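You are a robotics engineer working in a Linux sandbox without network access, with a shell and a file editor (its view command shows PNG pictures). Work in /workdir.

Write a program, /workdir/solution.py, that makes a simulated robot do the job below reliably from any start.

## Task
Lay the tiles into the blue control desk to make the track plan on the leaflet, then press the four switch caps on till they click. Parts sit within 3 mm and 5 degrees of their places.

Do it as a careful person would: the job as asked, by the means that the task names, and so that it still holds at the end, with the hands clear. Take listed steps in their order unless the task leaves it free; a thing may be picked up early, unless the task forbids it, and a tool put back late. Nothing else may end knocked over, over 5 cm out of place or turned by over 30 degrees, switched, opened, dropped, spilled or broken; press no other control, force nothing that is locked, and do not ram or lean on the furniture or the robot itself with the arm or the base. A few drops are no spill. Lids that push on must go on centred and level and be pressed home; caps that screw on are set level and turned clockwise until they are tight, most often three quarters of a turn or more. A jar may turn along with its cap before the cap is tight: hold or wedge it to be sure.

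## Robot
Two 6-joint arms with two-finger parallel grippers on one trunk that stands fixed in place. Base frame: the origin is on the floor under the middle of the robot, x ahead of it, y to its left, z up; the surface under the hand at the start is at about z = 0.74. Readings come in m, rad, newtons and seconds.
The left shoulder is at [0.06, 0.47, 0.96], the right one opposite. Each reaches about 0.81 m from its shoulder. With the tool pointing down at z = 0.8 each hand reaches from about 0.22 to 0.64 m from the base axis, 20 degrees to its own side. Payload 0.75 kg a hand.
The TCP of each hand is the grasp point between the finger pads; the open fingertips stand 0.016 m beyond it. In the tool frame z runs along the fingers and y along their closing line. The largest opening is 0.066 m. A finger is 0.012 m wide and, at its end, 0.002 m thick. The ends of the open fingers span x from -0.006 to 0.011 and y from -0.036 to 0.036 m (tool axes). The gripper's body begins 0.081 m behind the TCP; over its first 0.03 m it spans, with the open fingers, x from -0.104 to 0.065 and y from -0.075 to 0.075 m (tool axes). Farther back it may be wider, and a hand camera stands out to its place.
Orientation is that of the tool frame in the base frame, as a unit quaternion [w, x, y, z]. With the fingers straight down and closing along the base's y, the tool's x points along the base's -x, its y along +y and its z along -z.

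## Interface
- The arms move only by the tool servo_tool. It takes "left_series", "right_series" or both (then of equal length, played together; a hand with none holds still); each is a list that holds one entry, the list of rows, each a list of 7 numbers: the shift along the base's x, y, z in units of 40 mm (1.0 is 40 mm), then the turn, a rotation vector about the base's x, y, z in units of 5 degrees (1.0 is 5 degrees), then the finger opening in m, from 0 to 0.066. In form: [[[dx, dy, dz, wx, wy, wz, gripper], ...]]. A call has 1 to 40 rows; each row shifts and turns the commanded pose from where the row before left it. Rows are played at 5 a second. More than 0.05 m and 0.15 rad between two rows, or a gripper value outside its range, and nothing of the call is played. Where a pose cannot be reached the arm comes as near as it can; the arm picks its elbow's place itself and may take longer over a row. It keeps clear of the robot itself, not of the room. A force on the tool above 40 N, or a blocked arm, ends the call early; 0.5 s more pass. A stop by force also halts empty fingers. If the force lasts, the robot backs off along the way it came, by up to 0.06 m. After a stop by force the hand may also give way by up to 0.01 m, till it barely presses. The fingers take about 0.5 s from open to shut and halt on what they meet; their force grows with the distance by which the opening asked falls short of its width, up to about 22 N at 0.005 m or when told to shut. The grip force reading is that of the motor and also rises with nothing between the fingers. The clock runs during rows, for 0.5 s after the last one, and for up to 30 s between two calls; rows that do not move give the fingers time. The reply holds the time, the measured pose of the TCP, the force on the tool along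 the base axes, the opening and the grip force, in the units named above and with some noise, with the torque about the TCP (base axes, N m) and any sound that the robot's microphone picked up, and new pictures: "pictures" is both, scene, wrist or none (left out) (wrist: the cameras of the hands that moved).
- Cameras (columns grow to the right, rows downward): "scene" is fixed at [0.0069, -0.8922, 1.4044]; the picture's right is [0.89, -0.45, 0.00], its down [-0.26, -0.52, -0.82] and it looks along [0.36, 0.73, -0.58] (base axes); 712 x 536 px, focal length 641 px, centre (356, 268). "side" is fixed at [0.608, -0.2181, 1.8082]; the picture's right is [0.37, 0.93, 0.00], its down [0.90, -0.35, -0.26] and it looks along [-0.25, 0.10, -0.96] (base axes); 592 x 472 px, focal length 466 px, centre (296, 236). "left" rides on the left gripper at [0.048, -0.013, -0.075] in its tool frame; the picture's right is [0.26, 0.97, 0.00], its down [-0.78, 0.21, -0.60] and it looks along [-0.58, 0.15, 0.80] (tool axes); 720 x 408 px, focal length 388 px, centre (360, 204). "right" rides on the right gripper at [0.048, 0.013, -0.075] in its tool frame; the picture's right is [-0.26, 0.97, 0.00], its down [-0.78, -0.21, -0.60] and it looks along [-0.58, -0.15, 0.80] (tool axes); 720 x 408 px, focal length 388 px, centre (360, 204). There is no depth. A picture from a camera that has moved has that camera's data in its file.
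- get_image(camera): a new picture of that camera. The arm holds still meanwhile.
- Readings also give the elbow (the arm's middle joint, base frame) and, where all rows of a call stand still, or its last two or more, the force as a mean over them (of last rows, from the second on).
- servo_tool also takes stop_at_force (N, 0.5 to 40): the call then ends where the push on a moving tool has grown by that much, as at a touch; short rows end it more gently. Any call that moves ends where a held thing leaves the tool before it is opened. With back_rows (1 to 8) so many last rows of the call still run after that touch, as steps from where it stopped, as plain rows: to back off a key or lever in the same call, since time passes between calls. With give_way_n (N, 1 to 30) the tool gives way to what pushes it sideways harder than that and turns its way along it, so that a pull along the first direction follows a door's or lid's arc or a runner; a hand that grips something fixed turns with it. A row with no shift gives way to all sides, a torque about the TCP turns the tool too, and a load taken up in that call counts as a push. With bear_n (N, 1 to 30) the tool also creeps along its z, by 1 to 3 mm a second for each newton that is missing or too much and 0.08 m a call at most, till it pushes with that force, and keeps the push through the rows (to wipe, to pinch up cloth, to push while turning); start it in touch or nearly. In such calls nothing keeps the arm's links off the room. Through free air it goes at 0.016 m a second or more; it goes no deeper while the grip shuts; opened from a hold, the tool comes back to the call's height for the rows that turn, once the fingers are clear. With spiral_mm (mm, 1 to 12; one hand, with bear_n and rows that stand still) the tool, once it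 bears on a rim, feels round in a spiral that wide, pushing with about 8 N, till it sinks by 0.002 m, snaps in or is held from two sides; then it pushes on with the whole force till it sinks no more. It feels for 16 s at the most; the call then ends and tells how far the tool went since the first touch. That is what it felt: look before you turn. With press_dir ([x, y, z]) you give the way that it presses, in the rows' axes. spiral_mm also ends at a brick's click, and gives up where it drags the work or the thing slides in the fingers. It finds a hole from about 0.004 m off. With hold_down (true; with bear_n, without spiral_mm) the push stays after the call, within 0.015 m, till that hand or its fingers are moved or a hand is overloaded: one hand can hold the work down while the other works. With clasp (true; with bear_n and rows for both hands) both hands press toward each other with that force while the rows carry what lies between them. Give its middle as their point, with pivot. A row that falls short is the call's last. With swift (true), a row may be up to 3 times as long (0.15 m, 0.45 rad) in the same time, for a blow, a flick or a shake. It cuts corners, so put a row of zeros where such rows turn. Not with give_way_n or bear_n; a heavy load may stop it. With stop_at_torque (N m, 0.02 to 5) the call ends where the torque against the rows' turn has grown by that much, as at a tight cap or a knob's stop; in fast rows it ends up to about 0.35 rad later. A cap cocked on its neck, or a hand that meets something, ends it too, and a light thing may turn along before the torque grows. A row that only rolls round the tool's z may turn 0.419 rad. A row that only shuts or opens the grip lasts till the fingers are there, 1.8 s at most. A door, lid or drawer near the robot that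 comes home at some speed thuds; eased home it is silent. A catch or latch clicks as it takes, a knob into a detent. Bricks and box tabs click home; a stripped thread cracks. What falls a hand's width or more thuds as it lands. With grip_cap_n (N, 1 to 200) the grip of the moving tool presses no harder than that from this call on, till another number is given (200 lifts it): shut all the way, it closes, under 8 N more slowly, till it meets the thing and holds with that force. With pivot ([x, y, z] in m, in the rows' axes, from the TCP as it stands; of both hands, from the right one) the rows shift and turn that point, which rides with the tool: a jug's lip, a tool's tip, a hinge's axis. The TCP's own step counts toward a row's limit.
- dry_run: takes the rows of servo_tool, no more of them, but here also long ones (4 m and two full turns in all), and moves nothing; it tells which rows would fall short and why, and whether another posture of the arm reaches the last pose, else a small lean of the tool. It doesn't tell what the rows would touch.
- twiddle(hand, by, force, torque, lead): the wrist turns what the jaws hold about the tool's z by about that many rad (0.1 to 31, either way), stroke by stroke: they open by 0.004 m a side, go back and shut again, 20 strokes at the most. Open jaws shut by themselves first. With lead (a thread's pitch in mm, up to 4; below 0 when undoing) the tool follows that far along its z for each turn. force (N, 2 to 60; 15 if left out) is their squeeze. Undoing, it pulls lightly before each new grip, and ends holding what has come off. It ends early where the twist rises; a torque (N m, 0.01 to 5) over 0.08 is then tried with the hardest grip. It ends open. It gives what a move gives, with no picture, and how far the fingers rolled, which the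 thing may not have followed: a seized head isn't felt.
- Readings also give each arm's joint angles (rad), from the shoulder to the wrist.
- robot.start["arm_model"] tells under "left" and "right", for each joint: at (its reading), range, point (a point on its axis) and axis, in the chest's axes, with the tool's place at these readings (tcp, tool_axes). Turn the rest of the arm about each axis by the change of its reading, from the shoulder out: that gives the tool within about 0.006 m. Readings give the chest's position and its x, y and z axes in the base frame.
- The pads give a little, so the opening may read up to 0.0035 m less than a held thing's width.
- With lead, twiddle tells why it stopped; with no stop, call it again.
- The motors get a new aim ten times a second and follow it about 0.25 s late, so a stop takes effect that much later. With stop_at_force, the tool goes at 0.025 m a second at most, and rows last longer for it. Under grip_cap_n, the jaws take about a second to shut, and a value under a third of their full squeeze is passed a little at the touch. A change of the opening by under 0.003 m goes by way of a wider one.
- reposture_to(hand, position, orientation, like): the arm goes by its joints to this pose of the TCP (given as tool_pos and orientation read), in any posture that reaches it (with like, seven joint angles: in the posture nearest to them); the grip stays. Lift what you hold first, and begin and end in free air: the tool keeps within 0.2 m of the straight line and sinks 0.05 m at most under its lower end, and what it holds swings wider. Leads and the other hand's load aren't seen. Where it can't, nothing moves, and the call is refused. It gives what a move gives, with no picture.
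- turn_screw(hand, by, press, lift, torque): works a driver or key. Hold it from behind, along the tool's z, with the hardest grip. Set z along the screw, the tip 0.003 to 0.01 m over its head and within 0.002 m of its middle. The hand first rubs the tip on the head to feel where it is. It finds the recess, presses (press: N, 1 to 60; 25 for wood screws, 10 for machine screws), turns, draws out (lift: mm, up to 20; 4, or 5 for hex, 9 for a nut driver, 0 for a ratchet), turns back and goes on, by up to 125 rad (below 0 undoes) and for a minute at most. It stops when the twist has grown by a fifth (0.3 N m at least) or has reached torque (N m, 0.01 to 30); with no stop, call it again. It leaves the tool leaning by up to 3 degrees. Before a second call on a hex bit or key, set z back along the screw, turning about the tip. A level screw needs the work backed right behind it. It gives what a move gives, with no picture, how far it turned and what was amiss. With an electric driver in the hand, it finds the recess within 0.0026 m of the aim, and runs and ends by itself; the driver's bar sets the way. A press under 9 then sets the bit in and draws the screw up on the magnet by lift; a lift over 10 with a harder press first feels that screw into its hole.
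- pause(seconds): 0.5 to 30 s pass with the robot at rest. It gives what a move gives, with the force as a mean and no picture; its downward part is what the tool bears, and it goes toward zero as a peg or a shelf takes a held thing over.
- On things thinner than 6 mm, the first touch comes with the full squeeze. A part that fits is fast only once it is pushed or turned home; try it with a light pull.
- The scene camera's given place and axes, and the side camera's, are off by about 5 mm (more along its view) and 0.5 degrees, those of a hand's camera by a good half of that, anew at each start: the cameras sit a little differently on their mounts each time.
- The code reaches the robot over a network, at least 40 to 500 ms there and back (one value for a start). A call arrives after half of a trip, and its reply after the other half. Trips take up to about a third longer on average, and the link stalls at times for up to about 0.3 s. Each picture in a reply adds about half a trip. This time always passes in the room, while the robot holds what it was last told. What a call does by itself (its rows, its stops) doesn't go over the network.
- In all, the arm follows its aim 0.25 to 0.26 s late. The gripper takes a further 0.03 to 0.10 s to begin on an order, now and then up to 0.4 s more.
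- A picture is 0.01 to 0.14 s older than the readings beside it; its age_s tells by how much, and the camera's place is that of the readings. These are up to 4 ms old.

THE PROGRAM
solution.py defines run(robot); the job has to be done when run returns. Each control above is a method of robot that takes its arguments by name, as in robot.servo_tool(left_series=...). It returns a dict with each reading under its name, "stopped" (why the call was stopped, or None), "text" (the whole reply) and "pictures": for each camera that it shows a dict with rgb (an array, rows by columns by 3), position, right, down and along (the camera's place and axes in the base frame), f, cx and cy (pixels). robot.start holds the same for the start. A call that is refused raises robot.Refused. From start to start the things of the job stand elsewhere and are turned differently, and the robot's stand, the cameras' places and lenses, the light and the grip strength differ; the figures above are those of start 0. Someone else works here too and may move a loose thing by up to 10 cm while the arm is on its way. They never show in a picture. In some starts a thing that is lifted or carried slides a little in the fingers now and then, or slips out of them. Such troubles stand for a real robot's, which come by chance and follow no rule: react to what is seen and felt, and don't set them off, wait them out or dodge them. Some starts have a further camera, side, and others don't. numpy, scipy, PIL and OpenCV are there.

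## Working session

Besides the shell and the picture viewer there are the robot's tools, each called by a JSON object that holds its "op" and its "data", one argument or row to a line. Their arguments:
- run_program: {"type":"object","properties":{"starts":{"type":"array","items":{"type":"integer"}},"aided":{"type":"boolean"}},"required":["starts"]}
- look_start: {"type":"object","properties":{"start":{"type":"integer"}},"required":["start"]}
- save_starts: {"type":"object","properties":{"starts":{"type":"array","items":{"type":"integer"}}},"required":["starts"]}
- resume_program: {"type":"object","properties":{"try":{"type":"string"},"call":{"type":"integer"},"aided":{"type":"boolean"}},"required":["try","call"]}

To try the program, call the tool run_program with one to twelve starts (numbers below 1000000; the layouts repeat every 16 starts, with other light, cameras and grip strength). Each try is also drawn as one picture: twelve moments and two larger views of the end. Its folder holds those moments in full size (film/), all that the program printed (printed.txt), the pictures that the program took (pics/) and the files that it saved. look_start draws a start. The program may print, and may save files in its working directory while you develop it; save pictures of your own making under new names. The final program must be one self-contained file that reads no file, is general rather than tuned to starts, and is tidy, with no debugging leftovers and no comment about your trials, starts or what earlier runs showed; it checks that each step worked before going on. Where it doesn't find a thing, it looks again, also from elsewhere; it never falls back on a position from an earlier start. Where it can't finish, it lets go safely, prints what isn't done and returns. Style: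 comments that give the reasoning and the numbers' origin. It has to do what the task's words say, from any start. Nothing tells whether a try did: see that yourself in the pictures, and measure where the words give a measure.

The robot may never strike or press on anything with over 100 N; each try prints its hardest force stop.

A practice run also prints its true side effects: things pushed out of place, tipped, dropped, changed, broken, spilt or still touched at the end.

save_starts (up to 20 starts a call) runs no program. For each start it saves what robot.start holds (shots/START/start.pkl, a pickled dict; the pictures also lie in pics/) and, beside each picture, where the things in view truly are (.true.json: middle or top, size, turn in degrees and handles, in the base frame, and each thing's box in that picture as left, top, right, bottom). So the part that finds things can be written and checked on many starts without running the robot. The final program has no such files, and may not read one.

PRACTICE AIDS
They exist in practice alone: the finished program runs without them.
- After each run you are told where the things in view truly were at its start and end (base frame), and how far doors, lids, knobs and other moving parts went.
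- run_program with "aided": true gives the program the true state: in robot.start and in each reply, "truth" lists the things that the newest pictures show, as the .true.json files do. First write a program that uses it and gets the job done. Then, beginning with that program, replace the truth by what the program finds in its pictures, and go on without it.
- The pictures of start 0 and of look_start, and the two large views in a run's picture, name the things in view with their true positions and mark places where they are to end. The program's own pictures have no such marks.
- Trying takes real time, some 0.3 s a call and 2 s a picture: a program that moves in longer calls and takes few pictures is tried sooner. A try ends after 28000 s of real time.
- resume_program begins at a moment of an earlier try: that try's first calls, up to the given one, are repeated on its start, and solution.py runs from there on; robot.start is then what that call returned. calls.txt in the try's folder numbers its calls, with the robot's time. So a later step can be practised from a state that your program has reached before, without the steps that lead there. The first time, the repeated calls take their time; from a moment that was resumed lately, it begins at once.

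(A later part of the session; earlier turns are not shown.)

```bash
cd /workdir && cat src/35_parts.py src/40_calib.py src/50_room.py
```

```text
# The tiles' prints, in mm.  An ink is given by its share of the ground's red, green and blue.
BLACK, HOLE = (0.3, 0.3, 0.32), (0.2, 0.2, 0.2)
RED, YELLOW, BLUE, GREEN = (1.03, 0.37, 0.37), (1.15, 0.92, 0.3), (0.39, 0.54, 0.9), (0.4, 0.7, 0.48)
TRACK = box(-23, 23, -3, 3)
CURVE = np.array([(-22.5, 3), (-22.5, -3), (-19.3, -3), (3, 19.3), (3, 22.5), (-3, 22.5)])
BRANCH = np.array([(-22.5, 3), (-22.5, -3), (-20.3, -3), (3, 20.3), (3, 22.5), (-3, 22.5)])
PRINTS = {
    "blank": [],
    "straight": [(BLACK, TRACK)],
    "curve": [(BLACK, CURVE)],
    "buffer stop": [(BLACK, box(-23, 8, -3, 3)), (RED, box(8, 14, -11, 11))],
    "engine shed": [(BLACK, box(-23, -6, -3, 3)), (BLUE, box(-6, 18, -14, 14))],
    "platform": [(BLACK, TRACK), (YELLOW, box(-20, 20, 7, 18))],
    "signal": [(BLACK, TRACK), (BLACK, box(-12, 3, -13.7, -11.3)), (RED, disc(6.5, (9, -12.5)))],
    "points": [(BLACK, TRACK), (BLACK, BRANCH * (1, -1)), (HOLE, disc(5.7))],
    "mirrored points": [(BLACK, TRACK), (BLACK, BRANCH), (HOLE, disc(5.7))],
    "turntable": [(GREEN, disc(18.5)), ((1, 1, 1), disc(14)), (BLACK, box(-23, -6, -3, 3)), (HOLE, disc(5.7))],
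}
SAME_AFTER = {"blank": 1, "straight": 2}        # quarter turns that leave a print as it was


def is_tile(kind):
    return kind in PRINTS


def height_of(kind):
    return TILE_HEIGHT if is_tile(kind) else CAP_HEIGHT


def half_of(kind):
    return TILE_HALF if is_tile(kind) else CAP_RADIUS


def middle_of(kind):
    return -UP * height_of(kind) / 2


def ink_at(kind, places, blur):
    """A print's colours at an array of places on the tile, blurred over some mm."""
    image = np.ones((400, 400, 3), np.float32)          # 8 pixels to the mm
    for ink, corners in PRINTS[kind]:
        cv2.fillPoly(image, [np.round(corners * 8 + 200).astype(np.int32)], ink)
    return sample(cv2.GaussianBlur(image, (0, 0), 8 * blur), places / MM * 8 + 200)


def print_edges(kind):
    """The edges within a print that no other ink covers.  The inks stand 0.4 mm proud."""
    if not PRINTS[kind]:
        return np.zeros((0, 10))
    edges = np.vstack([polygon_edges(corners * MM, 0.4 * MM * (ink != HOLE), np.zeros(4))
                       for ink, corners in PRINTS[kind]])
    aside = np.c_[-edges[:, 4], edges[:, 3]] * MM
    left, right = ink_at(kind, np.array([edges[:, :2] + aside, edges[:, :2] - aside]), 0.1)
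    contrast = abs(left - right).sum(1, keepdims=True)
    edges[:, 6:9] = (left - right) / (contrast + 1e-9)
    return edges[(contrast[:, 0] > 0.8) & (abs(edges[:, :2]).max(1) < TILE_HALF - 1.5 * MM)]


TILE_OUTLINE = polygon_edges(square(TILE_HALF), 0, (0, 0.4, 0.6, 0.6))      # wood lacks green and blue
PRINT_EDGES = {kind: print_edges(kind) for kind in PRINTS}
TILE_GRID = np.dstack(np.meshgrid(*[np.linspace(-19.5, 19.5, 27) * MM] * 2, 0))
# Each print in each turn, also as faint as glare can make it.  The blank comes first.
TILE_NAMES = [(kind, turns, contrast) for kind in PRINTS for turns in range(SAME_AFTER.get(kind, 4))
              for contrast in (1.05, 0.8, 0.6, 0.4)]
TILE_LOOKS = np.array([1 + (ink_at(kind, (TILE_GRID @ rot_z(turns * 90 * DEG))[..., :2], 0.9) - 1.0) * contrast
                       for kind, turns, contrast in TILE_NAMES], float)
CAP_EDGES = polygon_edges(disc(CAP_DISC), 0, (1, 0, 0, 0))      # black and green are both poor in red
CAP_BORE = polygon_edges(disc(3 * MM), -CAP_HEIGHT, (0.5, 1, 0.5, 0))
CAP_RIMS = np.array([(x, y, z) for radius, z in ((8.8, 0), (9.5, -1.4), (10.1, -5.4), (10.4, -15.8))
                     for x, y in disc(radius)]) * MM


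def block_edges(half, top, bottom):
    """The upright and the lower edges of a square block."""
    weights = (0, 0, 0, 0.8)
    return np.vstack([line_edge((x, y, top), (x, y, bottom), weights, step=2.5 * MM) for x, y in square(half)]
                     + [polygon_edges(square(half), bottom, weights, step=2.5 * MM)])


TILE_BLOCKS = np.array([(22.5, 0, -9.6), (18, -9.6, -19)]) * MM       # head and foot: half width, top and bottom
TILE_EDGES = np.vstack([TILE_OUTLINE] + [block_edges(*block) for block in TILE_BLOCKS])
TILE_UNDERSIDE = np.vstack([polygon_edges(square(TILE_HALF), 0, (0, 0, 0, 0.8), step=2.5 * MM),
                            block_edges(*TILE_BLOCKS[0]),
                            polygon_edges(square(16 * MM), -TILE_HEIGHT, (-0.3, -0.4, -0.3, 0.3))])
TILE_BORE = polygon_edges(disc(5.7 * MM), -TILE_HEIGHT, (0.3, 0.4, 0.3, 0))


def tile_outline(kind, eye):
    """The edges of a tile that show to an eye at this place in the tile's frame."""
    if eye[2] > -TILE_HEIGHT:
        edges = np.vstack([TILE_EDGES, PRINT_EDGES[kind]])
    else:
        edges = np.vstack([TILE_UNDERSIDE] + [TILE_BORE for ink, _ in PRINTS[kind] if ink == HOLE])
    for half, top, bottom in TILE_BLOCKS - np.array([1, 1, -1]) * 0.05 * MM:
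        edges = edges[~behind(eye, edges[:, :3], level_pose(0, 0, top), half, top - bottom)]
    return edges


def cap_outline(eye):
    """The edges of a cap that show to an eye at this place in the cap's frame."""
    rays, across = CAP_RIMS - eye, np.cross(UP, eye) + 1e-9
    seen = np.c_[rays @ across, rays @ np.cross(eye, across)] / -(rays @ eye)[:, None]
    hull = CAP_RIMS[cv2.convexHull(np.float32(seen), returnPoints=False)[:, 0]]
    return np.vstack([line_edge(a, b, (-1, 0, 0, 0)) for a, b in zip(hull, np.roll(hull, -1, axis=0))]
                     + [CAP_EDGES] * top_shows(eye) + [CAP_BORE] * top_shows(-eye))


def outline_for(kind, eye):
    return tile_outline(kind, eye) if is_tile(kind) else cap_outline(eye)


def outline(view, kind, pose):
    return outline_for(kind, apply(invert(pose), view.camera[:3, 3]))


def top_shows(eye):
    return bool(eye[2] > 0.35 * np.linalg.norm(eye))


LAST = []  # DEV
class Part:
    def __init__(self, kind, pose):
        self.kind, self.pose = kind, pose


# The goals: parts with their poses in the desk's frame.
TILE_GOALS = [Part(kind, cell_pose(row, column) @ level_pose(0, 0, TILE_SEAT, turns * 90 * DEG))
              for row, entries in enumerate(PLAN) for column, (kind, turns) in enumerate(entries)]
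GOALS = TILE_GOALS + [Part(kind, shifted(cell_pose(row, column), UP * CAP_SEAT)) for kind, row, column in CAP_PLAN]


def like_poses(kind, pose):
    """The poses in which a part looks as it does in this one."""
    step = 90 * SAME_AFTER.get(kind, 4) if is_tile(kind) else 15
    return np.array([pose @ level_pose(0, 0, 0, turn * DEG) for turn in range(0, 360, step)])


def lies_at(kind, pose, place, shift=2 * MM, turn=3.3 * DEG):
    """Whether a part lies that near a place: unless told, within two thirds of what the task allows."""
    offs = [to_vector(invert(like) @ pose) for like in like_poses(kind, place)]
    turns = slice(3, 6) if is_tile(kind) else slice(3, 5)
    return any(np.linalg.norm(off[:3]) < shift and np.linalg.norm(off[turns]) < turn for off in offs)


def is_grey(colour, pose):
    """A face that leans is lit by the brown table too."""
    return colour.min() > (0.72 - 0.25 * math.sin(tilt_of(pose))) * colour.max()


def cap_of(colour):
    return "green cap" if colour[1] > 1.15 * max(colour[0], colour[2]) else "black cap"


def ring_colour(view, pose, radius, z=0.0):
    ring = np.array([[(x, y, z) for x, y in disc(radius)]])
    return np.median(sample(view.rgb, view.pixels_of(apply(pose, ring)))[0], axis=0)


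def name_tile(view, pose):
    """The tile whose print shows at this pose, turned as its print is; None if none does."""
    pixels = view.pixels_of(apply(pose, TILE_GRID))
    colours, shown = sample(view.rgb, pixels), view.shows(pixels)
    if shown.mean() < 0.5:
        return None
    colours = colours[shown]
    ground = np.median(colours[colours.min(1) >= np.percentile(colours.min(1), 60)], axis=0) + 1
    colours = (colours / ground).ravel()
    # The hand casts soft shadows: the light may vary over the tile as a quadratic.
    x, y = np.repeat(TILE_GRID[shown, :2] / TILE_HALF, 3, axis=0).T
    shades = np.c_[np.ones_like(x), x, y, x * x, x * y, y * y]
    looks = TILE_LOOKS[:, shown].reshape(len(TILE_LOOKS), -1)
    normal = np.tensordot(looks ** 2, shades[:, None] * shades[..., None], 1)
    light = np.linalg.solve(normal, (looks * colours @ shades)[..., None])[..., 0] @ shades.T
    misses = np.sqrt(((looks * light - colours) ** 2).mean(1))
    # A true print explains over a third of what the blank misses, and a true blank misses under 7 %.
    best = misses.argmin() if misses.min() < 0.65 * misses[0] else 0
    LAST[:] = TILE_NAMES[best][0], misses.min(), misses[0], ground.min() / ground.max()  # DEV
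    if misses[best] > (0.15 if best else 0.07) or not is_grey(ground, pose):
        return None
    kind, turns, _ = TILE_NAMES[best]
    return Part(kind, pose @ level_pose(0, 0, 0, turns * 90 * DEG))


def name_cap(view, pose):
    """The cap that shows at this pose; None if there is no grey disc in a darker rim."""
    middle, rim = ring_colour(view, pose, 3.5 * MM), ring_colour(view, pose, 8.2 * MM)
    return Part(cap_of(rim), pose) if rim[0] < 0.75 * middle[0] and is_grey(middle, pose) else None


def confirm(view, kind, fit):
    """The part's pose if the fit is good and the colours there are of this kind; else None."""
    pose = view.camera @ fit.pose
    if top_shows(invert(fit.pose)[:3, 3]):
        part = (name_tile if is_tile(kind) else name_cap)(view, pose)
        return part.pose if fit.quality > 0.62 and part and part.kind == kind else None
    body = ring_colour(view, pose, 0.6 * half_of(kind), -height_of(kind) / 2)
    return pose if fit.quality > 0.55 and (is_grey(body, pose) if is_tile(kind) else cap_of(body) == kind) else None


def peaks_of(score, floor, width):
    """The row and column of each place that beats the floor and its surroundings."""
    return map(tuple, np.argwhere((score > floor) & (score >= cv2.dilate(score, np.ones((width, width))))))


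def find_tiles(view, area):
    """The level tiles on the table: squares of the right size that carry a known print."""
    half = 15
    colours, valid, places = view.from_above(area, TABLE_Z + TILE_HEIGHT, TILE_HALF / half)
    light = np.log(colours @ np.float32([0, 0.4, 0.6]) + 10)
    slope_x, slope_y = (cv2.Sobel(light, -1, *order, scale=1 / 8) * valid for order in ((1, 0), (0, 1)))
    u, v = np.meshgrid(*[np.arange(-22, 23)] * 2)
    scores = []
    for yaw in np.arange(0, 90, 6) * DEG:
        sides = []
        for angle in yaw + np.arange(4) * 90 * DEG:
            c, s = math.cos(angle), math.sin(angle)
            line = np.maximum(1 - abs(u * c + v * s - half), 0) * (abs(v * c - u * s) < half - 1)
            inward = -(slope_x * c + slope_y * s) - abs(slope_y * c - slope_x * s)
            sides.append(cv2.filter2D(np.clip(inward / 0.06, 0, 1), -1, np.float32(line / line.sum())))
        scores.append(sum(sides) / 4)
    scores = np.array(scores)
    for peak in peaks_of(scores.max(0), 0.55, half):
        guess = level_pose(*places[peak], scores[:, peak[0], peak[1]].argmax() * 6 * DEG)
        fit = Fit(view, TILE_OUTLINE, invert(view.camera) @ guess, spread_of(3, 1, 0.3, 4), (6, 4, 2, 2))
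        part = fit.quality > 0.5 and fit.visible > 0.85 and name_tile(view, view.camera @ fit.pose)
        if part:
            edges = np.vstack([TILE_OUTLINE, PRINT_EDGES[part.kind]])
            fit = Fit(view, edges, invert(view.camera) @ part.pose, spread_of(2, 1, 0.3, 2), (3, 2, 2))
            if fit.quality > 0.78:
                part.pose = view.camera @ fit.pose
                yield part


def find_caps(view, area):
    """The upright caps on the table: bright discs in dark rings."""
    colours, valid, places = view.from_above(area, TABLE_Z + CAP_HEIGHT, MM)
    light = np.log(colours[..., 0] + 10)
    u, v = np.meshgrid(*[np.arange(-10, 11)] * 2)
    radius, sector = np.hypot(u, v) * MM, np.arctan2(v, u) // (60 * DEG) % 6

    def mean_over(mask):
        return cv2.filter2D(light, -1, np.float32(mask / mask.sum()))

    rim = np.max([mean_over((abs(radius - 8.3 * MM) < MM) & (sector == i)) for i in range(6)], axis=0)
    for peak in peaks_of((mean_over(radius < 5.5 * MM) - rim) * valid, 0.15, 21):
        guess = invert(view.camera) @ level_pose(*places[peak])
        fit = Fit(view, cap_outline(invert(guess)[:3, 3]), guess, spread_of(2, 1, 0.3, 0.1), (4, 2, 2))
        part = name_cap(view, view.camera @ fit.pose)
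        if part and fit.quality > 0.65 and fit.visible > 0.75:
            yield part


@functools.cache
def sketches(kind, side):
    """A part as it shows to an eye straight above it, from its upper side (1) or its lower (-1).

    Gives rotations some 12 degrees apart and, for each, 40 samples of its edges round its middle.
    """
    rotations, samples = [], []
    for i in range(100 if is_tile(kind) else 150):      # seen edge on, a tile is like too many other things
        lean = rot_y(math.acos(side * (1 - (i + 0.5) / 150))) @ rot_z(i * 137.5 * DEG)      # a sunflower's spiral
        edges = outline_for(kind, lean[2] * 0.25)
        edges = edges[np.linspace(0, len(edges) - 1, 40).astype(int)]
        for yaw in range(0, 360, 10) if is_tile(kind) else [i * 137.5]:
            rotations.append(rot_z(yaw * DEG) @ lean)
            samples.append(moved_edges(centred(kind, rotations[-1]), edges))
    return np.array(rotations), np.array(samples)


def centred(kind, rotation, middle=0):
    """The pose of a part that is turned so and has its middle there."""
    return make_pose(rotation, middle - rotation @ middle_of(kind))


def find_tumbled(view, kind, centre):
    """Rough poses of what may be a part that lies in any way within 6 cm of a point."""
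    cell, reach = half_of(kind) / 11, 28            # no sample lies farther out than that many cells
    margin = 0.06 + reach * cell
    colours, valid, places = view.from_above(np.repeat(centre[:2], 2) + [-margin, margin] * 2, centre[2], cell)
    mix = np.float32([0, 0.2, 0.8] if is_tile(kind) else [1, 0, 0])
    light = np.log(colours @ mix + 10)
    slope_x, slope_y = (cv2.Sobel(light, -1, *order, scale=1 / 8) * valid for order in ((1, 0), (0, 1)))
    # How strong an edge there is near each place: for 24 directions, then for 12 with either side brighter.
    maps = [cv2.dilate(np.clip((slope_y * c - slope_x * s - abs(slope_x * c + slope_y * s)) / 0.08, 0, 1), None)
            for c, s in ((math.cos(angle), math.sin(angle)) for angle in np.arange(24) * 15 * DEG)]
    maps = np.uint8(np.round(6 * np.r_[maps, np.maximum(maps[:12], maps[12:])]))
    windows = sliding_window_view(maps, np.subtract(light.shape, 2 * reach), axis=(1, 2))[..., ::2, ::2].copy()
    places = places[reach:-reach:2, reach:-reach:2]

    ray = view.camera[:3, 3] - centre
    facing = Rotation.align_vectors([ray], [UP])[0].as_matrix()
    flatten = (facing - np.outer(ray, facing[2]) / ray[2])[:2].T        # along the ray onto the level plane
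    for side, size in itertools.product((1, -1), (0.93, 1.02, 1.12)):   # it may lie lower or higher than the point
        rotations, samples = sketches(kind, side)
        offsets, along = samples[..., :3] @ flatten * size, samples[..., 3:6] @ flatten
        layer = np.round(np.arctan2(along[..., 1], along[..., 0]) / (15 * DEG)).astype(int)
        layer = np.where(samples[..., 9] > 0.5, 24 + layer % 12, (layer + 12 * (samples[..., 6:9] @ mix < 0)) % 24)
        steps = np.clip(np.round(offsets / cell).astype(int), -reach, reach) + reach
        scores = sum(windows[layer[:, i], steps[:, i, 1], steps[:, i, 0]] for i in range(40))
        best = cv2.GaussianBlur(scores.max(0) / 240, (3, 3), 0.5)
        for row, column in sorted(peaks_of(best, 0.55, 5), key=best.__getitem__)[-6:]:
            for i in np.argsort(scores[:, row, column])[-4:]:
                rough = to_vector(invert(view.camera) @ make_pose(facing, places[row, column]))
                pixels = view.pixels_of(places[row, column] + np.c_[offsets[i], np.zeros(40)])
                turn, shift = cv2.solvePnPRefineLM(samples[i, :, :3].copy(), (pixels - view.centre) / view.focal,
                                                   np.eye(3), None, rough[3:, None].copy(), rough[:3, None].copy())
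                yield view.camera @ from_vector(np.r_[shift, turn][:, 0]) @ centred(kind, rotations[i])


# ---------------------------------------------------------------- calibration

class Calibration:
    """The joint offsets and camera mounts of both arms and the desk's pose, by least squares.

    The unknowns are, for each hand, six offsets and six numbers for its camera's mount,
    and then the desk's x, y, z and yaw.
    """

    # Spreads after the task's figures: 2 to 6 degrees at the hand, some mm at its camera.
    ARM_SPREAD = np.r_[0.02, 0.02, 0.02, 0.05, 0.03, 0.06, 3 * MM, 3 * MM, 5 * MM, np.full(3, 0.35 * DEG)]
    DESK_SPREAD = np.array([50 * MM, 50 * MM, 1 * MM, 10 * DEG])
    WOBBLE = spread_of(0.3, 0.3, 0.12, 0.12)    # what this model leaves unexplained of a camera's pose

    def __init__(self, start, chains):
        self.chains = chains
        self.values = np.zeros(28)
        self.expected = np.zeros(28)
        self.sightings = []
        self.given_mounts = {
            hand: invert(chain.forward(chain.angles(start["arm_model"][hand]["at"])))
            @ View(start["pictures"][hand]).camera for hand, chain in chains.items()}

    @staticmethod
    def slots(hand):
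        first = 12 * HANDS.index(hand)
        return slice(first, first + 6), slice(first + 6, first + 12)

    def offsets(self, hand):
        return self.values[self.slots(hand)[0]]

    def mount(self, hand):
        return self.given_mounts[hand] @ from_vector(self.values[self.slots(hand)[1]])

    def tool(self, hand, q):
        """Where the tool truly is when the joints read q."""
        return self.chains[hand].forward(q + self.offsets(hand))

    @property
    def desk(self):
        return level_pose(*self.values[24:])

    def expect_desk(self, pose):
        self.values[24:] = self.expected[24:] = pose[0, 3], pose[1, 3], DESK_TOP, yaw_of(pose)

    def add(self, view, fit, of_desk):
        """Take in a fit of the desk, or else of the fingers."""
        carry = adjoint(invert(fit.pose)) * self.WOBBLE
        info = fit.info @ np.linalg.inv(np.eye(6) + carry @ carry.T @ fit.info)
        self.sightings.append((view.hand, view.q if of_desk else None, invert(fit.pose), info))
        for _ in range(8):
            if self.improve() < 0.5 * MM:
                break

    def improve(self):
        prior = 1 / np.r_[self.ARM_SPREAD, self.ARM_SPREAD, self.DESK_SPREAD] ** 2
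        normal, gradient = np.diag(prior), prior * (self.values - self.expected)
        desk, mounts = self.desk, {hand: self.mount(hand) for hand in HANDS}
        for hand, q, seen, info in self.sightings:
            offset_slots, mount_slots = self.slots(hand)
            jacobian = np.zeros((6, 28))
            camera = mounts[hand]               # in the frame of what was seen
            if q is not None:
                tool, points, axes = self.chains[hand].links(q + self.offsets(hand))
                camera = invert(desk) @ tool @ camera
                jacobian[:, offset_slots] = -adjoint(invert(desk)) @ np.c_[np.cross(points, axes), axes].T
                jacobian[:3, 24:27], jacobian[5, 27] = desk[:3, :3].T, 1
            jacobian[:, mount_slots] = -adjoint(camera)
            miss = to_vector(seen @ invert(camera))
            weighted = jacobian.T @ info / math.sqrt(1 + miss @ info @ miss / 25)
            normal += weighted @ jacobian
            gradient += weighted @ miss
        change = np.linalg.solve(normal, gradient)
        self.values -= change
        return abs(change).max()


# ---------------------------------------------------------------- what the hands must keep clear of

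FAR = 9.0
LEAFLET = (0.42, 0.297)         # an A3 sheet, which covers its easel
EASEL_LEAN = 30 * DEG
# What stands round the desk, in the desk's frame, triangulated from the two fixed cameras.
OTHER_EASEL = level_pose(0.625, 0.154, TABLE_Z - DESK_TOP)
FURNITURE = np.array([[(-FAR, 0.355, -FAR), (FAR, FAR, FAR)],           # the wall
                      [(-FAR, 0.273, 0.254), (-0.008, FAR, FAR)],       # the window and its sill
                      [(-FAR, -0.15, -FAR), (-0.40, 0.06, 0.035)],      # a pile of shirts
                      [(0.505, -0.09, -FAR), (FAR, 0.005, 0.035)]])     # a model turntable
PLATFORM = np.array([(-FAR, -FAR, -FAR), (0.165, FAR, 0.875)])          # under the arms; base frame

# Balls that enclose the hand, as the other hand's camera shows it: x, y, z in the tool's
# frame and the radius.
BODY_BALLS = np.array([(-94, 11, -113, 17), (-94, -11, -113, 17), (-66, 0, -124, 24),   # the plate on its back
                       (8, 63, -82, 17), (8, -63, -82, 17), (-10, 63, -82, 17), (-10, -63, -82, 17),
                       (-3, 32, -85, 30), (-3, -32, -85, 30),                           # the fingers' rail
                       (53, 13, -79, 14), (53, -13, -79, 14),                           # the camera
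                       (0, 0, -150, 38), (0, 0, -200, 38),                              # motor and wrist
                       (0, 42, -48, 25), (0, -42, -48, 25)]) * MM                       # the knuckles
HAND_BALLS = np.vstack([BODY_BALLS, np.array([(2, 35, -10, 13), (2, -35, -10, 13)]) * MM])


def box_distance(points, low, high):
    beyond = np.maximum(np.maximum(low - points, points - high), 0)
    return np.sqrt(np.einsum("...i,...i", beyond, beyond))


def part_distance(part, points):
    half = half_of(part.kind)
    return box_distance(apply(invert(part.pose), points), (-half, -half, -height_of(part.kind)), (half, half, 0))


def easel_distance(foot, width, points):
    """An easel is a wedge behind its board; its pose lies in the middle of the board's foot."""
    local = apply(invert(foot), points)
    return np.maximum(box_distance(local, (-width / 2, 0, -FAR), (width / 2, FAR, 0.27)),
                      local @ (0, -math.cos(EASEL_LEAN), math.sin(EASEL_LEAN)))


def carried(tools, points):
    """Where points of the tool's frame lie, for one or many poses of the tool."""
    return points @ np.swapaxes(tools[..., :3, :3], -1, -2) + tools[..., None, :3, 3]


class Room:
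    """The desk is loose; the furniture is placed by where the desk stood at first."""

    def __init__(self):
        self.desk = self.anchor = None
        # The leaflet stands somewhere behind the desk: till it is seen, it is taken as wider and nearer.
        self.easel, self.easel_width = level_pose(0, 0.11, TABLE_Z - DESK_TOP), 0.7

    def furniture_distance(self, points):
        local = apply(invert(self.anchor), points)
        return np.min([easel_distance(self.easel, self.easel_width, local),
                       easel_distance(OTHER_EASEL, LEAFLET[0], local), box_distance(points, *PLATFORM)]
                      + [box_distance(local, *piece) for piece in FURNITURE], axis=0)

    def desk_distance(self, points):
        return box_distance(apply(invert(self.desk), points), np.r_[-DESK_HALF, -FAR], np.r_[DESK_HALF, 0])

    def clearance(self, tools):
        return (self.furniture_distance(carried(tools, HAND_BALLS[:, :3])) - HAND_BALLS[:, 3]).min(-1)

    def in_sight(self, eye, points):
        """Which points neither the furniture nor the desk hides from the eye."""
        rays = points + np.linspace(0, 0.8, 12)[:, None, None] ** 2 * (eye - points)
        return (np.minimum(self.furniture_distance(rays) - 5 * MM, self.desk_distance(rays)) > 0).all(0)

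    def find_leaflet(self, views):
        """Set the easel where paper borders on wood: first along its foot, then at its sides."""
        outline = polygon_edges(box(-LEAFLET[0] / 2, LEAFLET[0] / 2, 0, LEAFLET[1]), 0, np.zeros(4), step=8 * MM)
        board = from_vector([0, 0, 2 * MM, 90 * DEG - EASEL_LEAN, 0, 0])

        def best(edges, poses):
            scores, inward = 0, np.cross(UP, edges[:, 3:6]) * 2 * MM
            sides = [carried(self.anchor @ poses @ board, edges[:, :3] + way) for way in (inward, -inward)]
            for view in views:
                inside, outside = (view.pixels_of(side) for side in sides)
                contrast = (sample(view.rgb, inside) - sample(view.rgb, outside)) @ (-0.5, 0, 1)
                scores += (np.clip(contrast, 0, 30) * view.shows(inside) * view.shows(outside)).sum(1)
            return poses[scores.argmax()]

        foot = best(outline[outline[:, 1] == 0], np.array([
            level_pose(0, y * MM, TABLE_Z - DESK_TOP, yaw * DEG)
            for y in np.arange(95, 200, 1.5) for yaw in np.arange(-8, 8, 0.4)]))
        self.easel = best(outline[(outline[:, 1] > 0) & (outline[:, 1] < LEAFLET[1] / 2)],
                          np.array([foot @ level_pose(x * MM, 0, 0) for x in range(-130, 130)]))
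        self.easel_width = LEAFLET[0]
        note("leaflet", show(self.easel))  # DEV
```

```bash
cd /workdir && cat src/60_arm.py src/80_plan.py
```

```text
# ---------------------------------------------------------------- moving an arm

DOWN = np.diag([-1.0, 1.0, -1.0])
WIDE_OPEN = 0.066
CRUISE_Z = DESK_TOP + 82 * MM       # a carried tile then passes 25 mm over the desk's pins and caps
# Friction holds each joint till its aim is this far off, to either side: found by
# reversing the joints in small steps.
PLAY = np.array([2.5, 16, 7, 3, 4, 2]) / 1000
STIFFNESS = np.array([60, 135, 135, 30, 60, 15])        # N m a radian, from the force readings
TOUCH = 2.5                         # N; the load as it is felt scatters by 0.7 N


class Halted(Exception):
    """A call ended before its last row."""


def tool_rotation(yaw, tilt):
    """Fingers down, then tilted about their closing line; above 0 the camera looks more steeply."""
    return rot_z(yaw) @ rot_y(tilt) @ DOWN


def at_cruise(tools):
    raised = tools.copy()
    raised[..., 2, 3] = np.maximum(raised[..., 2, 3], CRUISE_Z)
    return raised


class Arm:
    """One arm.  Its poses are true ones, by the calibration; its angles are as the joints read.

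    The robot takes steps from its last aim, and the joints trail that aim by a sag, which
    changes slowly with the posture, and by a slack, which changes sides when a joint reverses.
    """

    def __init__(self, robot, hand, calibration, room):
        self.robot, self.hand, self.calibration, self.room = robot, hand, calibration, room
        self.chain = calibration.chains[hand]
        self.sag, self.slack = np.zeros(6), np.zeros(6)
        self.read(robot.start)
        self.aim = self.q
        self.opening = min(self.width, WIDE_OPEN)
        self.clicks = 0

    def read(self, reply):
        self.q = self.chain.angles(reply[self.hand + "_joint angles"])
        # The tool's pose is told more finely than the joints' angles are.
        rotation = Rotation.from_quat(np.roll(reply[self.hand + "_orientation"], -1)).as_matrix()
        fine = self.chain.inverse(make_pose(rotation, reply[self.hand + "_tool_pos"]))
        if abs(fine - self.q).max() < 0.02:
            self.q = fine
        self.width = reply[self.hand + "_gripper_width"]
        # Force and torque are the motors' torques, referred to the wrist: this undoes that.
        _, pivots, axes = self.chain.links(self.q)
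        moments = np.cross(pivots[3] - pivots, reply[self.hand + "_wrist_force"]) + reply[self.hand + "_wrist_torque"]
        # What the motors need to turn their joints forward in free air; the shoulder's grows with its reach.
        friction = np.array([0.15, 0.75 + 0.95 * max(self.q[1], 0), 0.95, 0.09, 0.25, 0.03])
        self.surplus = -(moments * axes).sum(1) - friction

    def set_slack(self, reckoned):
        """The torques tell the slack, but for the first and last joint, whose friction is lost in the noise."""
        felt = np.clip(PLAY + self.surplus / STIFFNESS, -PLAY, PLAY)
        self.slack = np.r_[reckoned[0], felt[1:5], reckoned[5]]

    @property
    def tool(self):
        return self.calibration.tool(self.hand, self.q)

    def angles_for(self, tools):
        return self.chain.inverse(tools) - self.calibration.offsets(self.hand)

    def strain(self, tools):
        """0 for easy poses, more near the limits of the arm or the room, infinite beyond them."""
        q = self.angles_for(tools)
        margins = np.array([
            (q[..., 2] - self.chain.crank - 0.33) / 0.25,       # a straight elbow loses a freedom,
            (q[..., 4] - 0.25) / 0.25,                          # and so does a straight wrist
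            (np.minimum(q - self.chain.low, self.chain.high - q).min(-1) - 0.08) / 0.15,
            np.zeros(q.shape[:-1])])
        within = (margins >= 0).all(0)
        margins[3, within] = (self.room.clearance(tools[within]) - 4 * MM) / (22 * MM)
        return np.where(margins < 0, np.inf, 2 * np.maximum(1 - margins, 0) ** 2).sum(0)

    def send(self, steps, **options):
        """Play rows of shifts and turns."""
        rows = [[*(step[:3] / 0.04).tolist(), *(step[3:] / (5 * DEG)).tolist(), float(self.opening)] for step in steps]
        try:
            reply = self.robot.servo_tool(**{self.hand + "_series": [rows]}, **options)
        except self.robot.Refused as refusal:
            raise self.halted(refusal) from refusal
        self.read(reply)
        self.clicks += ("snap" in reply["text"]) - ("pop" in reply["text"])     # a cap pops as it comes off
        if reply["stopped"] or "out of reach" in reply["text"]:
            raise self.halted(reply["stopped"] or "a pose was out of reach")
        return reply

    def halted(self, reason):
        """Some rows were not played, so the aim is reckoned from where the joints stand."""
        self.set_slack(np.zeros(6))
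        self.aim = self.q + self.sag + self.slack
        return Halted(reason)

    def steps_through(self, aims):
        poses = np.array([self.chain.forward(q) for q in aims])
        turns = poses[1:, :3, :3] @ np.swapaxes(poses[:-1, :3, :3], 1, 2)
        return np.c_[np.diff(poses[:, :3, 3], axis=0), Rotation.from_matrix(turns).as_rotvec()]

    def play(self, aims):
        """Play one row for each of these joint aims."""
        steps = self.steps_through(np.vstack([self.aim, aims]))
        for first in range(0, len(steps), 40):
            self.send(steps[first:first + 40])
        self.aim = aims[-1]
        self.set_slack(self.slack)

    def follow(self, path, pace=1.0):
        """Go through a list of joint angles that ends in free air, easing in and out."""
        slacks = [self.slack]
        for change in np.diff(np.vstack([self.q, path]), axis=0):
            slacks.append(np.where(abs(change) > 0.0004, np.sign(change) * PLAY, slacks[-1]))
        aims = np.vstack([self.aim, path + self.sag + slacks[1:]])
        # A row may be 0.05 m or 0.15 rad long.
        steps = self.steps_through(aims)
        lengths = np.maximum(np.linalg.norm(steps[:, :3], axis=1) / 0.04, np.linalg.norm(steps[:, 3:], axis=1) / 0.12)
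        marks = np.r_[0, np.cumsum(lengths + 1e-6)] / pace
        speeds = np.r_[0.5, np.ones(max(0, math.ceil(marks[-1] - 1))), 0.5]
        self.play(np.array([np.interp(np.cumsum(speeds) / speeds.sum() * marks[-1], marks, a) for a in aims.T]).T)
        self.set_slack(slacks[-1])
        self.sag = self.aim - self.q - self.slack

    def line(self, start, goal):
        """Joint angles along the straight way between two poses near each other."""
        change = to_vector(invert(start) @ goal)
        count = math.ceil(np.linalg.norm(change[:3]) / (15 * MM) + 1e-6)
        return self.angles_for(np.array([start @ from_vector(change * (i + 1) / count) for i in range(count)]))

    def move(self, goal):
        self.follow(self.line(self.tool, goal), pace=0.4)

    def rise(self, height):
        self.move(shifted(self.tool, UP * height))

    def go_directly(self, goal):
        self.follow(np.linspace(self.q, self.angles_for(goal), 30)[1:])

    def swing(self, first, last, pull, lift):
        """A way between two postures that keeps its height, drawn in and raised in its middle."""
        heights = [self.calibration.tool(self.hand, q)[2, 3] for q in (first, last)]
        path = []
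        for share in np.linspace(0, 1, math.ceil(abs(last - first).max() / 0.06) + 2)[1:]:
            bump = min(1.0, 1.5 * math.sin(math.pi * share))
            q = first + (last - first) * share + np.array([0, 0, 1, 0, 0, 0]) * pull * bump
            for _ in range(3):
                position = self.calibration.tool(self.hand, q)[:3, 3]
                too_high = position[2] - np.interp(share, (0, 1), heights) - lift * bump
                q[1] += too_high / max(0.15, math.hypot(*(position - self.chain.shoulder)[:2]))
            path.append(q)

    def travel(self, goal):
        """Up to cruising height, across by the plainest way that clears the furniture, and down."""
        up, down = self.line(self.tool, at_cruise(self.tool)), self.line(at_cruise(goal), goal)
        best_room, best = -math.inf, None
        for lift, pull in itertools.product((0, 0.05, 0.1), (0, 0.2, -0.2, 0.45, -0.45, 0.7)):
            across = self.swing(up[-1], self.angles_for(at_cruise(goal)), pull, lift)
            if pull and across[:, 2].min() < self.chain.crank + 0.33:
                continue
            tools = np.array([self.calibration.tool(self.hand, q) for q in across])
            room = min(20 * MM, self.room.clearance(tools).min())
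            if room > best_room + 2 * MM:
                best_room, best = room, across
            if best_room >= 18 * MM:
                break
        note("travel", self.hand, goal[:3, 3] * 1000, "room %.0f" % (best_room * 1000))  # DEV
        self.follow(np.vstack([up, best, down]))
        note("  arrived", show(invert(goal) @ self.tool))  # DEV

    def slope(self, height):
        """The shift to a place that much higher, from which the arm comes down most exactly.

        On a plumb way down the elbow would all but stand, and stick.  Coming a little from
        outside, it keeps turning like the shoulder.
        """
        way = self.levers(-UP * self.chain.hand) @ (0, 1, 1, 0, 0, 0)
        outward = rot_z(self.q[0])[:, 0]
        return height * (UP + outward * np.clip(way @ outward / way[2], 0, 0.2))

    def levers(self, point):
        """How a point of the tool's frame moves with each joint."""
        return self.chain.jacobian(self.q + self.calibration.offsets(self.hand), point)[:3]

    def nudge(self, point, target):
        """Bring a point of the tool's frame to a target a few mm away, as exactly as the arm can.

        The robot follows small turns only roughly, so this uses a pure shift: the one which,
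        once each joint's play is taken up, moves the point as far as is wanted.
        """
        # Part of any miss to the side is chance, and needs no making up for.
        wanted = (target - apply(self.tool, point)) * (0.8, 0.8, 1)
        to_joints = np.linalg.inv(self.chain.jacobian(self.q, np.zeros(3)))[:, :3]
        to_point = self.levers(point)
        shift = wanted.copy()
        for _ in range(300):
            pushed = self.slack + to_joints @ shift
            slack = np.clip(pushed, -PLAY, PLAY)
            shift += 0.3 * (wanted - to_point @ (pushed - 0.1 * self.slack - 0.9 * slack))
            shift = np.clip(shift, -20 * MM, 20 * MM)
        count = max(2, math.ceil(np.linalg.norm(shift) / (4 * MM)))
        self.send([np.r_[shift / count, 0, 0, 0]] * count)
        self.aim = self.chain.inverse(shifted(self.chain.forward(self.aim), shift))
        self.set_slack(slack)
        note("  nudge", wanted * 1000, "shift", shift * 1000, "left", (target - apply(self.tool, point)) * 1000, "slack", self.slack * 1000, "load %.1f" % self.load(point))  # DEV

    def load(self, point):
        """How hard the tool bears down with this point, as shoulder and elbow feel it."""
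        return max(self.surplus[1:3] / np.maximum(-self.levers(point)[2, 1:3], 0.25))

    def height_over(self, point, target):
        return (apply(self.tool, point) - target)[2]

    def lower(self, point, target, plumb, step):
        """Lower a point of the tool's frame to a target; tell how far over it the point halts.

        The way slopes but for its last stretch, which is plumb.  It ends where a touch is
        felt; a step that is blocked adds some 1.2 N for each mm.
        """
        height = self.height_over(point, target)
        for _ in range(math.ceil(1.5 * height / step) + 3):
            if height < 1.2 * MM or self.load(point) > TOUCH:
                break
            aim = height - height / math.ceil(height / step)
            self.nudge(point, target + UP * min(aim, plumb) + self.slope(max(aim - plumb, 0)))
            height = self.height_over(point, target)
        return height

    def press(self, point, force):
        """Bear down with a point of the tool's frame, with so many newtons.

        Each joint is given its share: a mere downward shift of the aim would also push
        outward, with two thirds of that force.
        """
        levers = -self.levers(point)[2]
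        missing = (force - max(self.load(point), 0)) * levers
        missing[1:3] = force * levers[1:3] - self.surplus[1:3]
        self.play(self.aim + np.array([[0.5], [1]]) * missing / STIFFNESS)

    def relax(self):
        """Stay here, but bear on nothing."""
        self.play(np.linspace(self.aim, self.q + self.sag + self.slack, 3)[1:])

    def set_fingers(self, opening):
        self.opening = opening
        self.send([np.zeros(6)] * 2)

    def look(self):
        reply = self.send([np.zeros(6)], pictures="wrist")
        view = View(reply["pictures"][self.hand], self.hand, self.q, self.width)
        self.place_view(view)
        return view

    def place_view(self, view):
        """Give a view its calibrated pose and leave the fingers out of it."""
        mount = self.calibration.mount(self.hand)
        view.camera = self.calibration.tool(self.hand, view.q) @ mount
        view.uncover()
        for side in (1, -1):
            view.cover(apply(invert(mount), finger_outline(side, view.opening)), 4)


# ---------------------------------------------------------------- planning a grip

TILTS = np.arange(-45, 46, 5) * DEG
DETOUR = 3.0                # the strain that is worth setting a part down and gripping it anew
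REACH_GAPS = (8.5 * MM, 4 * MM)     # between finger and part before the grip: as a rule, and in a crowd
RELEASE_GAP = 4 * MM        # how far each finger opens to let go
GUIDED = 8.5 * MM           # this high over its seat, a tile's foot is in the pocket beyond its chamfer
TIP = np.array([3.8, 0, 16]) * MM   # midway between the fingertips, in the tool's frame
# The end of a finger: the corners of its tip, its outer corners 12, 24 and 40 mm up, and its pad.
FINGER_END = np.array([(-1, 0, 16), (9, 0, 16), (-1, 2, 16), (9, 2, 16), (-5, 5, 4), (11, 7, 4), (-10, 8, -8),
                       (14, 12, -8), (-17, 16, -24), (17, 19, -24), (3, 0, 4), (2, 0, -8)]) * MM


def grips_of(kind, askew):
    """The tool's poses in the part's frame, and the strain that each counts for.

    A deep grip lets a part slide a little without falling.  A shallow one gets a tile into
    its pocket before the fingers meet its neighbours.  Grips askew are for tight corners.
    """
    # How deep the fingertips reach, how they are swivelled and rolled, and the strain of that.
    styles = [(13 * MM, 0, 0, 0.0), (7.5 * MM, 0, 0, 0.7)] if is_tile(kind) else [(11.5 * MM, 0, 0, 0.0)]
    if askew:
        styles += [(11 * MM, swivel * 11 * DEG, roll * 10 * DEG, 1 + 0.7 * swivel ** 2 + roll ** 2)
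                   for swivel in (range(-2, 3) if is_tile(kind) else [0]) for roll in (-1, 0, 1)]
    grips, strains = [], []
    for (depth, swivel, roll, strain), turn, tilt in itertools.product(styles, range(4 if is_tile(kind) else 1), TILTS):
        rotation = tool_rotation(0, tilt)
        position = -rotation @ (TIP - (0, 0, 0.4 * depth))
        position[2] = -depth - (FINGER_END @ rotation[2]).min()
        skew = level_pose(0, 0, -depth, turn * 90 * DEG + swivel) @ from_vector([0, 0, 0, roll, 0, 0])
        grips.append(skew @ make_pose(rotation, position + UP * depth))
        strains.append(strain + ((tilt - 3 * DEG) / (30 * DEG)) ** 2)
    return np.array(grips), np.array(strains)


def righting_grips(kind):
    """Like grips_of, but from all round, for a part that lies on its side or on its top."""
    reach = 2.5 * MM if is_tile(kind) else 4.5 * MM     # how near to the top face the fingertips come
    grips = []
    for turn, tilt in itertools.product(range(4 if is_tile(kind) else 1), range(50, 311, 10)):
        rotation = tool_rotation(turn * 90 * DEG, tilt * DEG)
        position = -rotation @ (TIP - (0, 0, 4.5 * MM))
        position[2] = -reach - (FINGER_END[:4] @ rotation[2]).max()
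        grips.append(make_pose(rotation, position))
    usual, strains = grips_of(kind, askew=False)
    return np.r_[usual, grips], np.r_[strains, np.full(len(grips), 2.5)]


def rough_grips(part):
    """Like grips_of, but from above and across the middle, for a tile that leans at an odd angle."""
    middle = apply(part.pose, middle_of(part.kind))
    grips, strains = [], []
    for yaw, tilt, height in itertools.product(range(0, 360, 15), range(-15, 31, 15), (-6, 0, 6)):
        rotation = tool_rotation(yaw * DEG, tilt * DEG)
        grips.append(invert(part.pose) @ make_pose(rotation, middle + UP * height * MM - rotation @ TIP))
        strains.append(3 + height / 6 + (tilt / 30) ** 2)
    return np.array(grips), np.array(strains)


def slant(tools):
    """The hand comes straight down: its fingers should be level with each other, and its camera look downward."""
    return (tools[..., 2, 1] / math.sin(20 * DEG)) ** 4 + 50 * np.maximum(tools[..., 2, :3] @ GAZE + 0.38, 0)


class Plan:
    """The best way to take a part toward its goal: by which arm, with what grip and finger gap.

    No arm reaches everything in every turn, so there are also spots on the table where the
    part can be set down and gripped anew, each with the strain of the way on from there.
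    A rough plan only takes a leaning tile to such a spot, where it settles by itself.
    """

    def __init__(self, scene, part, goal, rough, random):
        self.scene, self.part, self.goal, self.rough = scene, part, goal, rough
        self.others = [other for other in scene.all_parts() if other is not part or rough]
        kind = part.kind
        if rough:
            self.spots = self.free_spots([(part.pose[:3, :3], TILE_HEIGHT / 2)], margin=35 * MM)
            self.choose(*rough_grips(part), random)
        elif tilt_of(part.pose) > 50 * DEG:
            # The hand tilts through little more than a right angle, so the way may lead over the part's side.
            # A tile that is let go 10 degrees short of that topples onto its foot.
            sides = [(rot_y((80 if is_tile(kind) else 90) * DEG) @ rot_z(turn * 90 * DEG), half_of(kind))
                     for turn in range(4)]
            self.spots = self.free_spots(sides + [(way, height_of(kind) / 2) for way in (np.eye(3), DOWN)], margin=35 * MM)
            self.choose(*righting_grips(kind), random)
        else:
            self.spots = self.free_spots([(np.eye(3), height_of(kind) / 2)], margin=14 * MM)
            self.choose(*grips_of(kind, askew=False), random)
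            if self.total > 3 * DETOUR:
                self.choose(*grips_of(kind, askew=True), random)

    def choose(self, grips, awkward, random):
        scene, part = self.scene, self.part
        likes = part.pose[None] if self.rough else like_poses(part.kind, part.pose)
        tools = likes[:, None] @ grips
        tight = np.array([8 * np.maximum(1 - self.finger_room(tools, gap) / (3 * MM), 0) + 1.5 * rank
                          for rank, gap in enumerate(REACH_GAPS)])
        taking = np.array([self.strain(arm, tools) + 0.1 * (arm is not scene.active) for arm in scene.arms])
        taking += tight.min(0) + slant(tools) + awkward
        placing = np.array([self.goal_strain(arm, grips).min(0) + 0.5 * awkward for arm in scene.arms])[:, None]
        resting = np.array([self.strain(arm, self.spots[:, None] @ grips) for arm in scene.arms])
        retaking = DETOUR + resting + slant(self.spots[:, None] @ grips) + awkward
        topples = self.rough | is_tile(part.kind) & (abs(self.spots[:, 2, 2]) < 0.5)
        leaving = placing
        for _ in range(3):
            self.onward = np.where(topples, 2 * DETOUR, (retaking + leaving).min((0, 2)))
            leaving = np.minimum(placing, (resting + self.onward[:, None]).min(1, keepdims=True))
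        total = taking + leaving
        arm, like, grip = np.unravel_index((total + random(total.shape)).argmin(), total.shape)
        self.total, self.arm = total[arm, like, grip], scene.arms[arm]
        part.pose, self.grip, self.gap = likes[like], grips[grip], REACH_GAPS[tight[:, like, grip].argmin()]
        note("plan", part.kind, self.arm.hand, "like", like, "grip", grip // len(TILTS), "tilt %.0f" % (math.asin(tools[like, grip, 2, 0]) / DEG), "part tilt %.0f" % (tilt_of(part.pose) / DEG), "total %.2f direct %.2f" % (self.total, (taking + placing).min()), "gap", self.gap)  # DEV

    def is_held(self):
        """The pads give, so the opening reads up to 3.5 mm less than the part's width; askew, it reads more."""
        share = self.arm.width / (2 * half_of(self.part.kind) - 3.5 * MM)
        return share > 0.2 if self.rough else 0.95 < share < 1.35

    def strain(self, arm, tools):
        """The arm's strain in these poses and above them; infinite where the hand's body has no room."""
        strain = arm.strain(tools)
        easy = np.isfinite(strain)
        room = (self.distance(carried(tools[easy], BODY_BALLS[:, :3])) - BODY_BALLS[:, 3]).min(-1)
        strain[easy] = (np.maximum(strain[easy], arm.strain(at_cruise(tools[easy])))
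                        + np.where(room < 0, np.inf, 2 * np.maximum(1 - room / (8 * MM), 0)))
        return strain

    def distance(self, points):
        """From the table, the desk with its pins, and the other parts."""
        local = apply(invert(self.scene.desk), points)
        return np.min([points[..., 2] - TABLE_Z, self.scene.room.desk_distance(points)]
                      + [box_distance(local - pin[:3, 3], (-5 * MM, -5 * MM, -FAR), (5 * MM, 5 * MM, 0)) for pin in PINS]
                      + [part_distance(part, points) for part in self.others], axis=0)

    def finger_room(self, tools, gap):
        one = FINGER_END + (0, half_of(self.part.kind) + gap, 0)
        return self.distance(carried(tools, np.vstack([one, one * (1, -1, 1)]))).min(-1)

    def shortfall(self, tools):
        """How far over each of these poses the fingers first have room to open."""
        heights = np.arange(0, 21, 0.75) * MM
        raised = np.repeat(tools[:, None], len(heights), axis=1)
        raised[..., 2, 3] += heights
        return np.where(self.finger_room(raised, RELEASE_GAP) > 0.1 * MM, heights, heights[-1]).min(1)

    def goal_strain(self, arm, grips):
        """For each of the goal's like poses and each grip."""
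        tools = like_poses(self.goal.kind, self.scene.desk @ self.goal.pose)[:, None] @ grips
        if self.rough:
            return np.full(tools.shape[:2], np.inf)
        strain = self.strain(arm, tools) + slant(tools)
        easy = np.isfinite(strain)
        short = self.shortfall(tools[easy])
        strain[easy] += (0.04 * short + np.maximum(short - GUIDED, 0)) / MM
        return strain

    def free_spots(self, postures, margin):
        """Poses on the bare table, away from its edge, where both arms reach best.

        A posture is a rotation of the part and the height of its middle over the table.
        """
        room, kind = self.scene.room, self.part.kind
        grid = apply(room.anchor, TABLE_GRID[TABLE_GRID[:, 1] > -0.19])
        grid[:, 2] = TABLE_Z + height_of(kind)
        free = np.min([room.desk_distance(grid), room.furniture_distance(grid) - 0.04]
                      + [part_distance(part, grid) for part in self.others], axis=0)
        stretch = np.max([np.linalg.norm((grid - arm.chain.shoulder)[:, :2], axis=1) for arm in self.scene.arms], axis=0)
        stretch[free < 1.4 * half_of(kind) + margin] = np.inf
        spots = []
        for _ in range(6):
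            x, y, _ = spot = grid[stretch.argmin()]
            stretch[np.linalg.norm(grid - spot, axis=1) < 0.035] = np.inf
            spots += [centred(kind, rot_z(turn * DEG) @ rotation, (x, y, TABLE_Z + height))
                      for turn in range(0, 360, 15) for rotation, height in postures]
        return np.array(spots)
```

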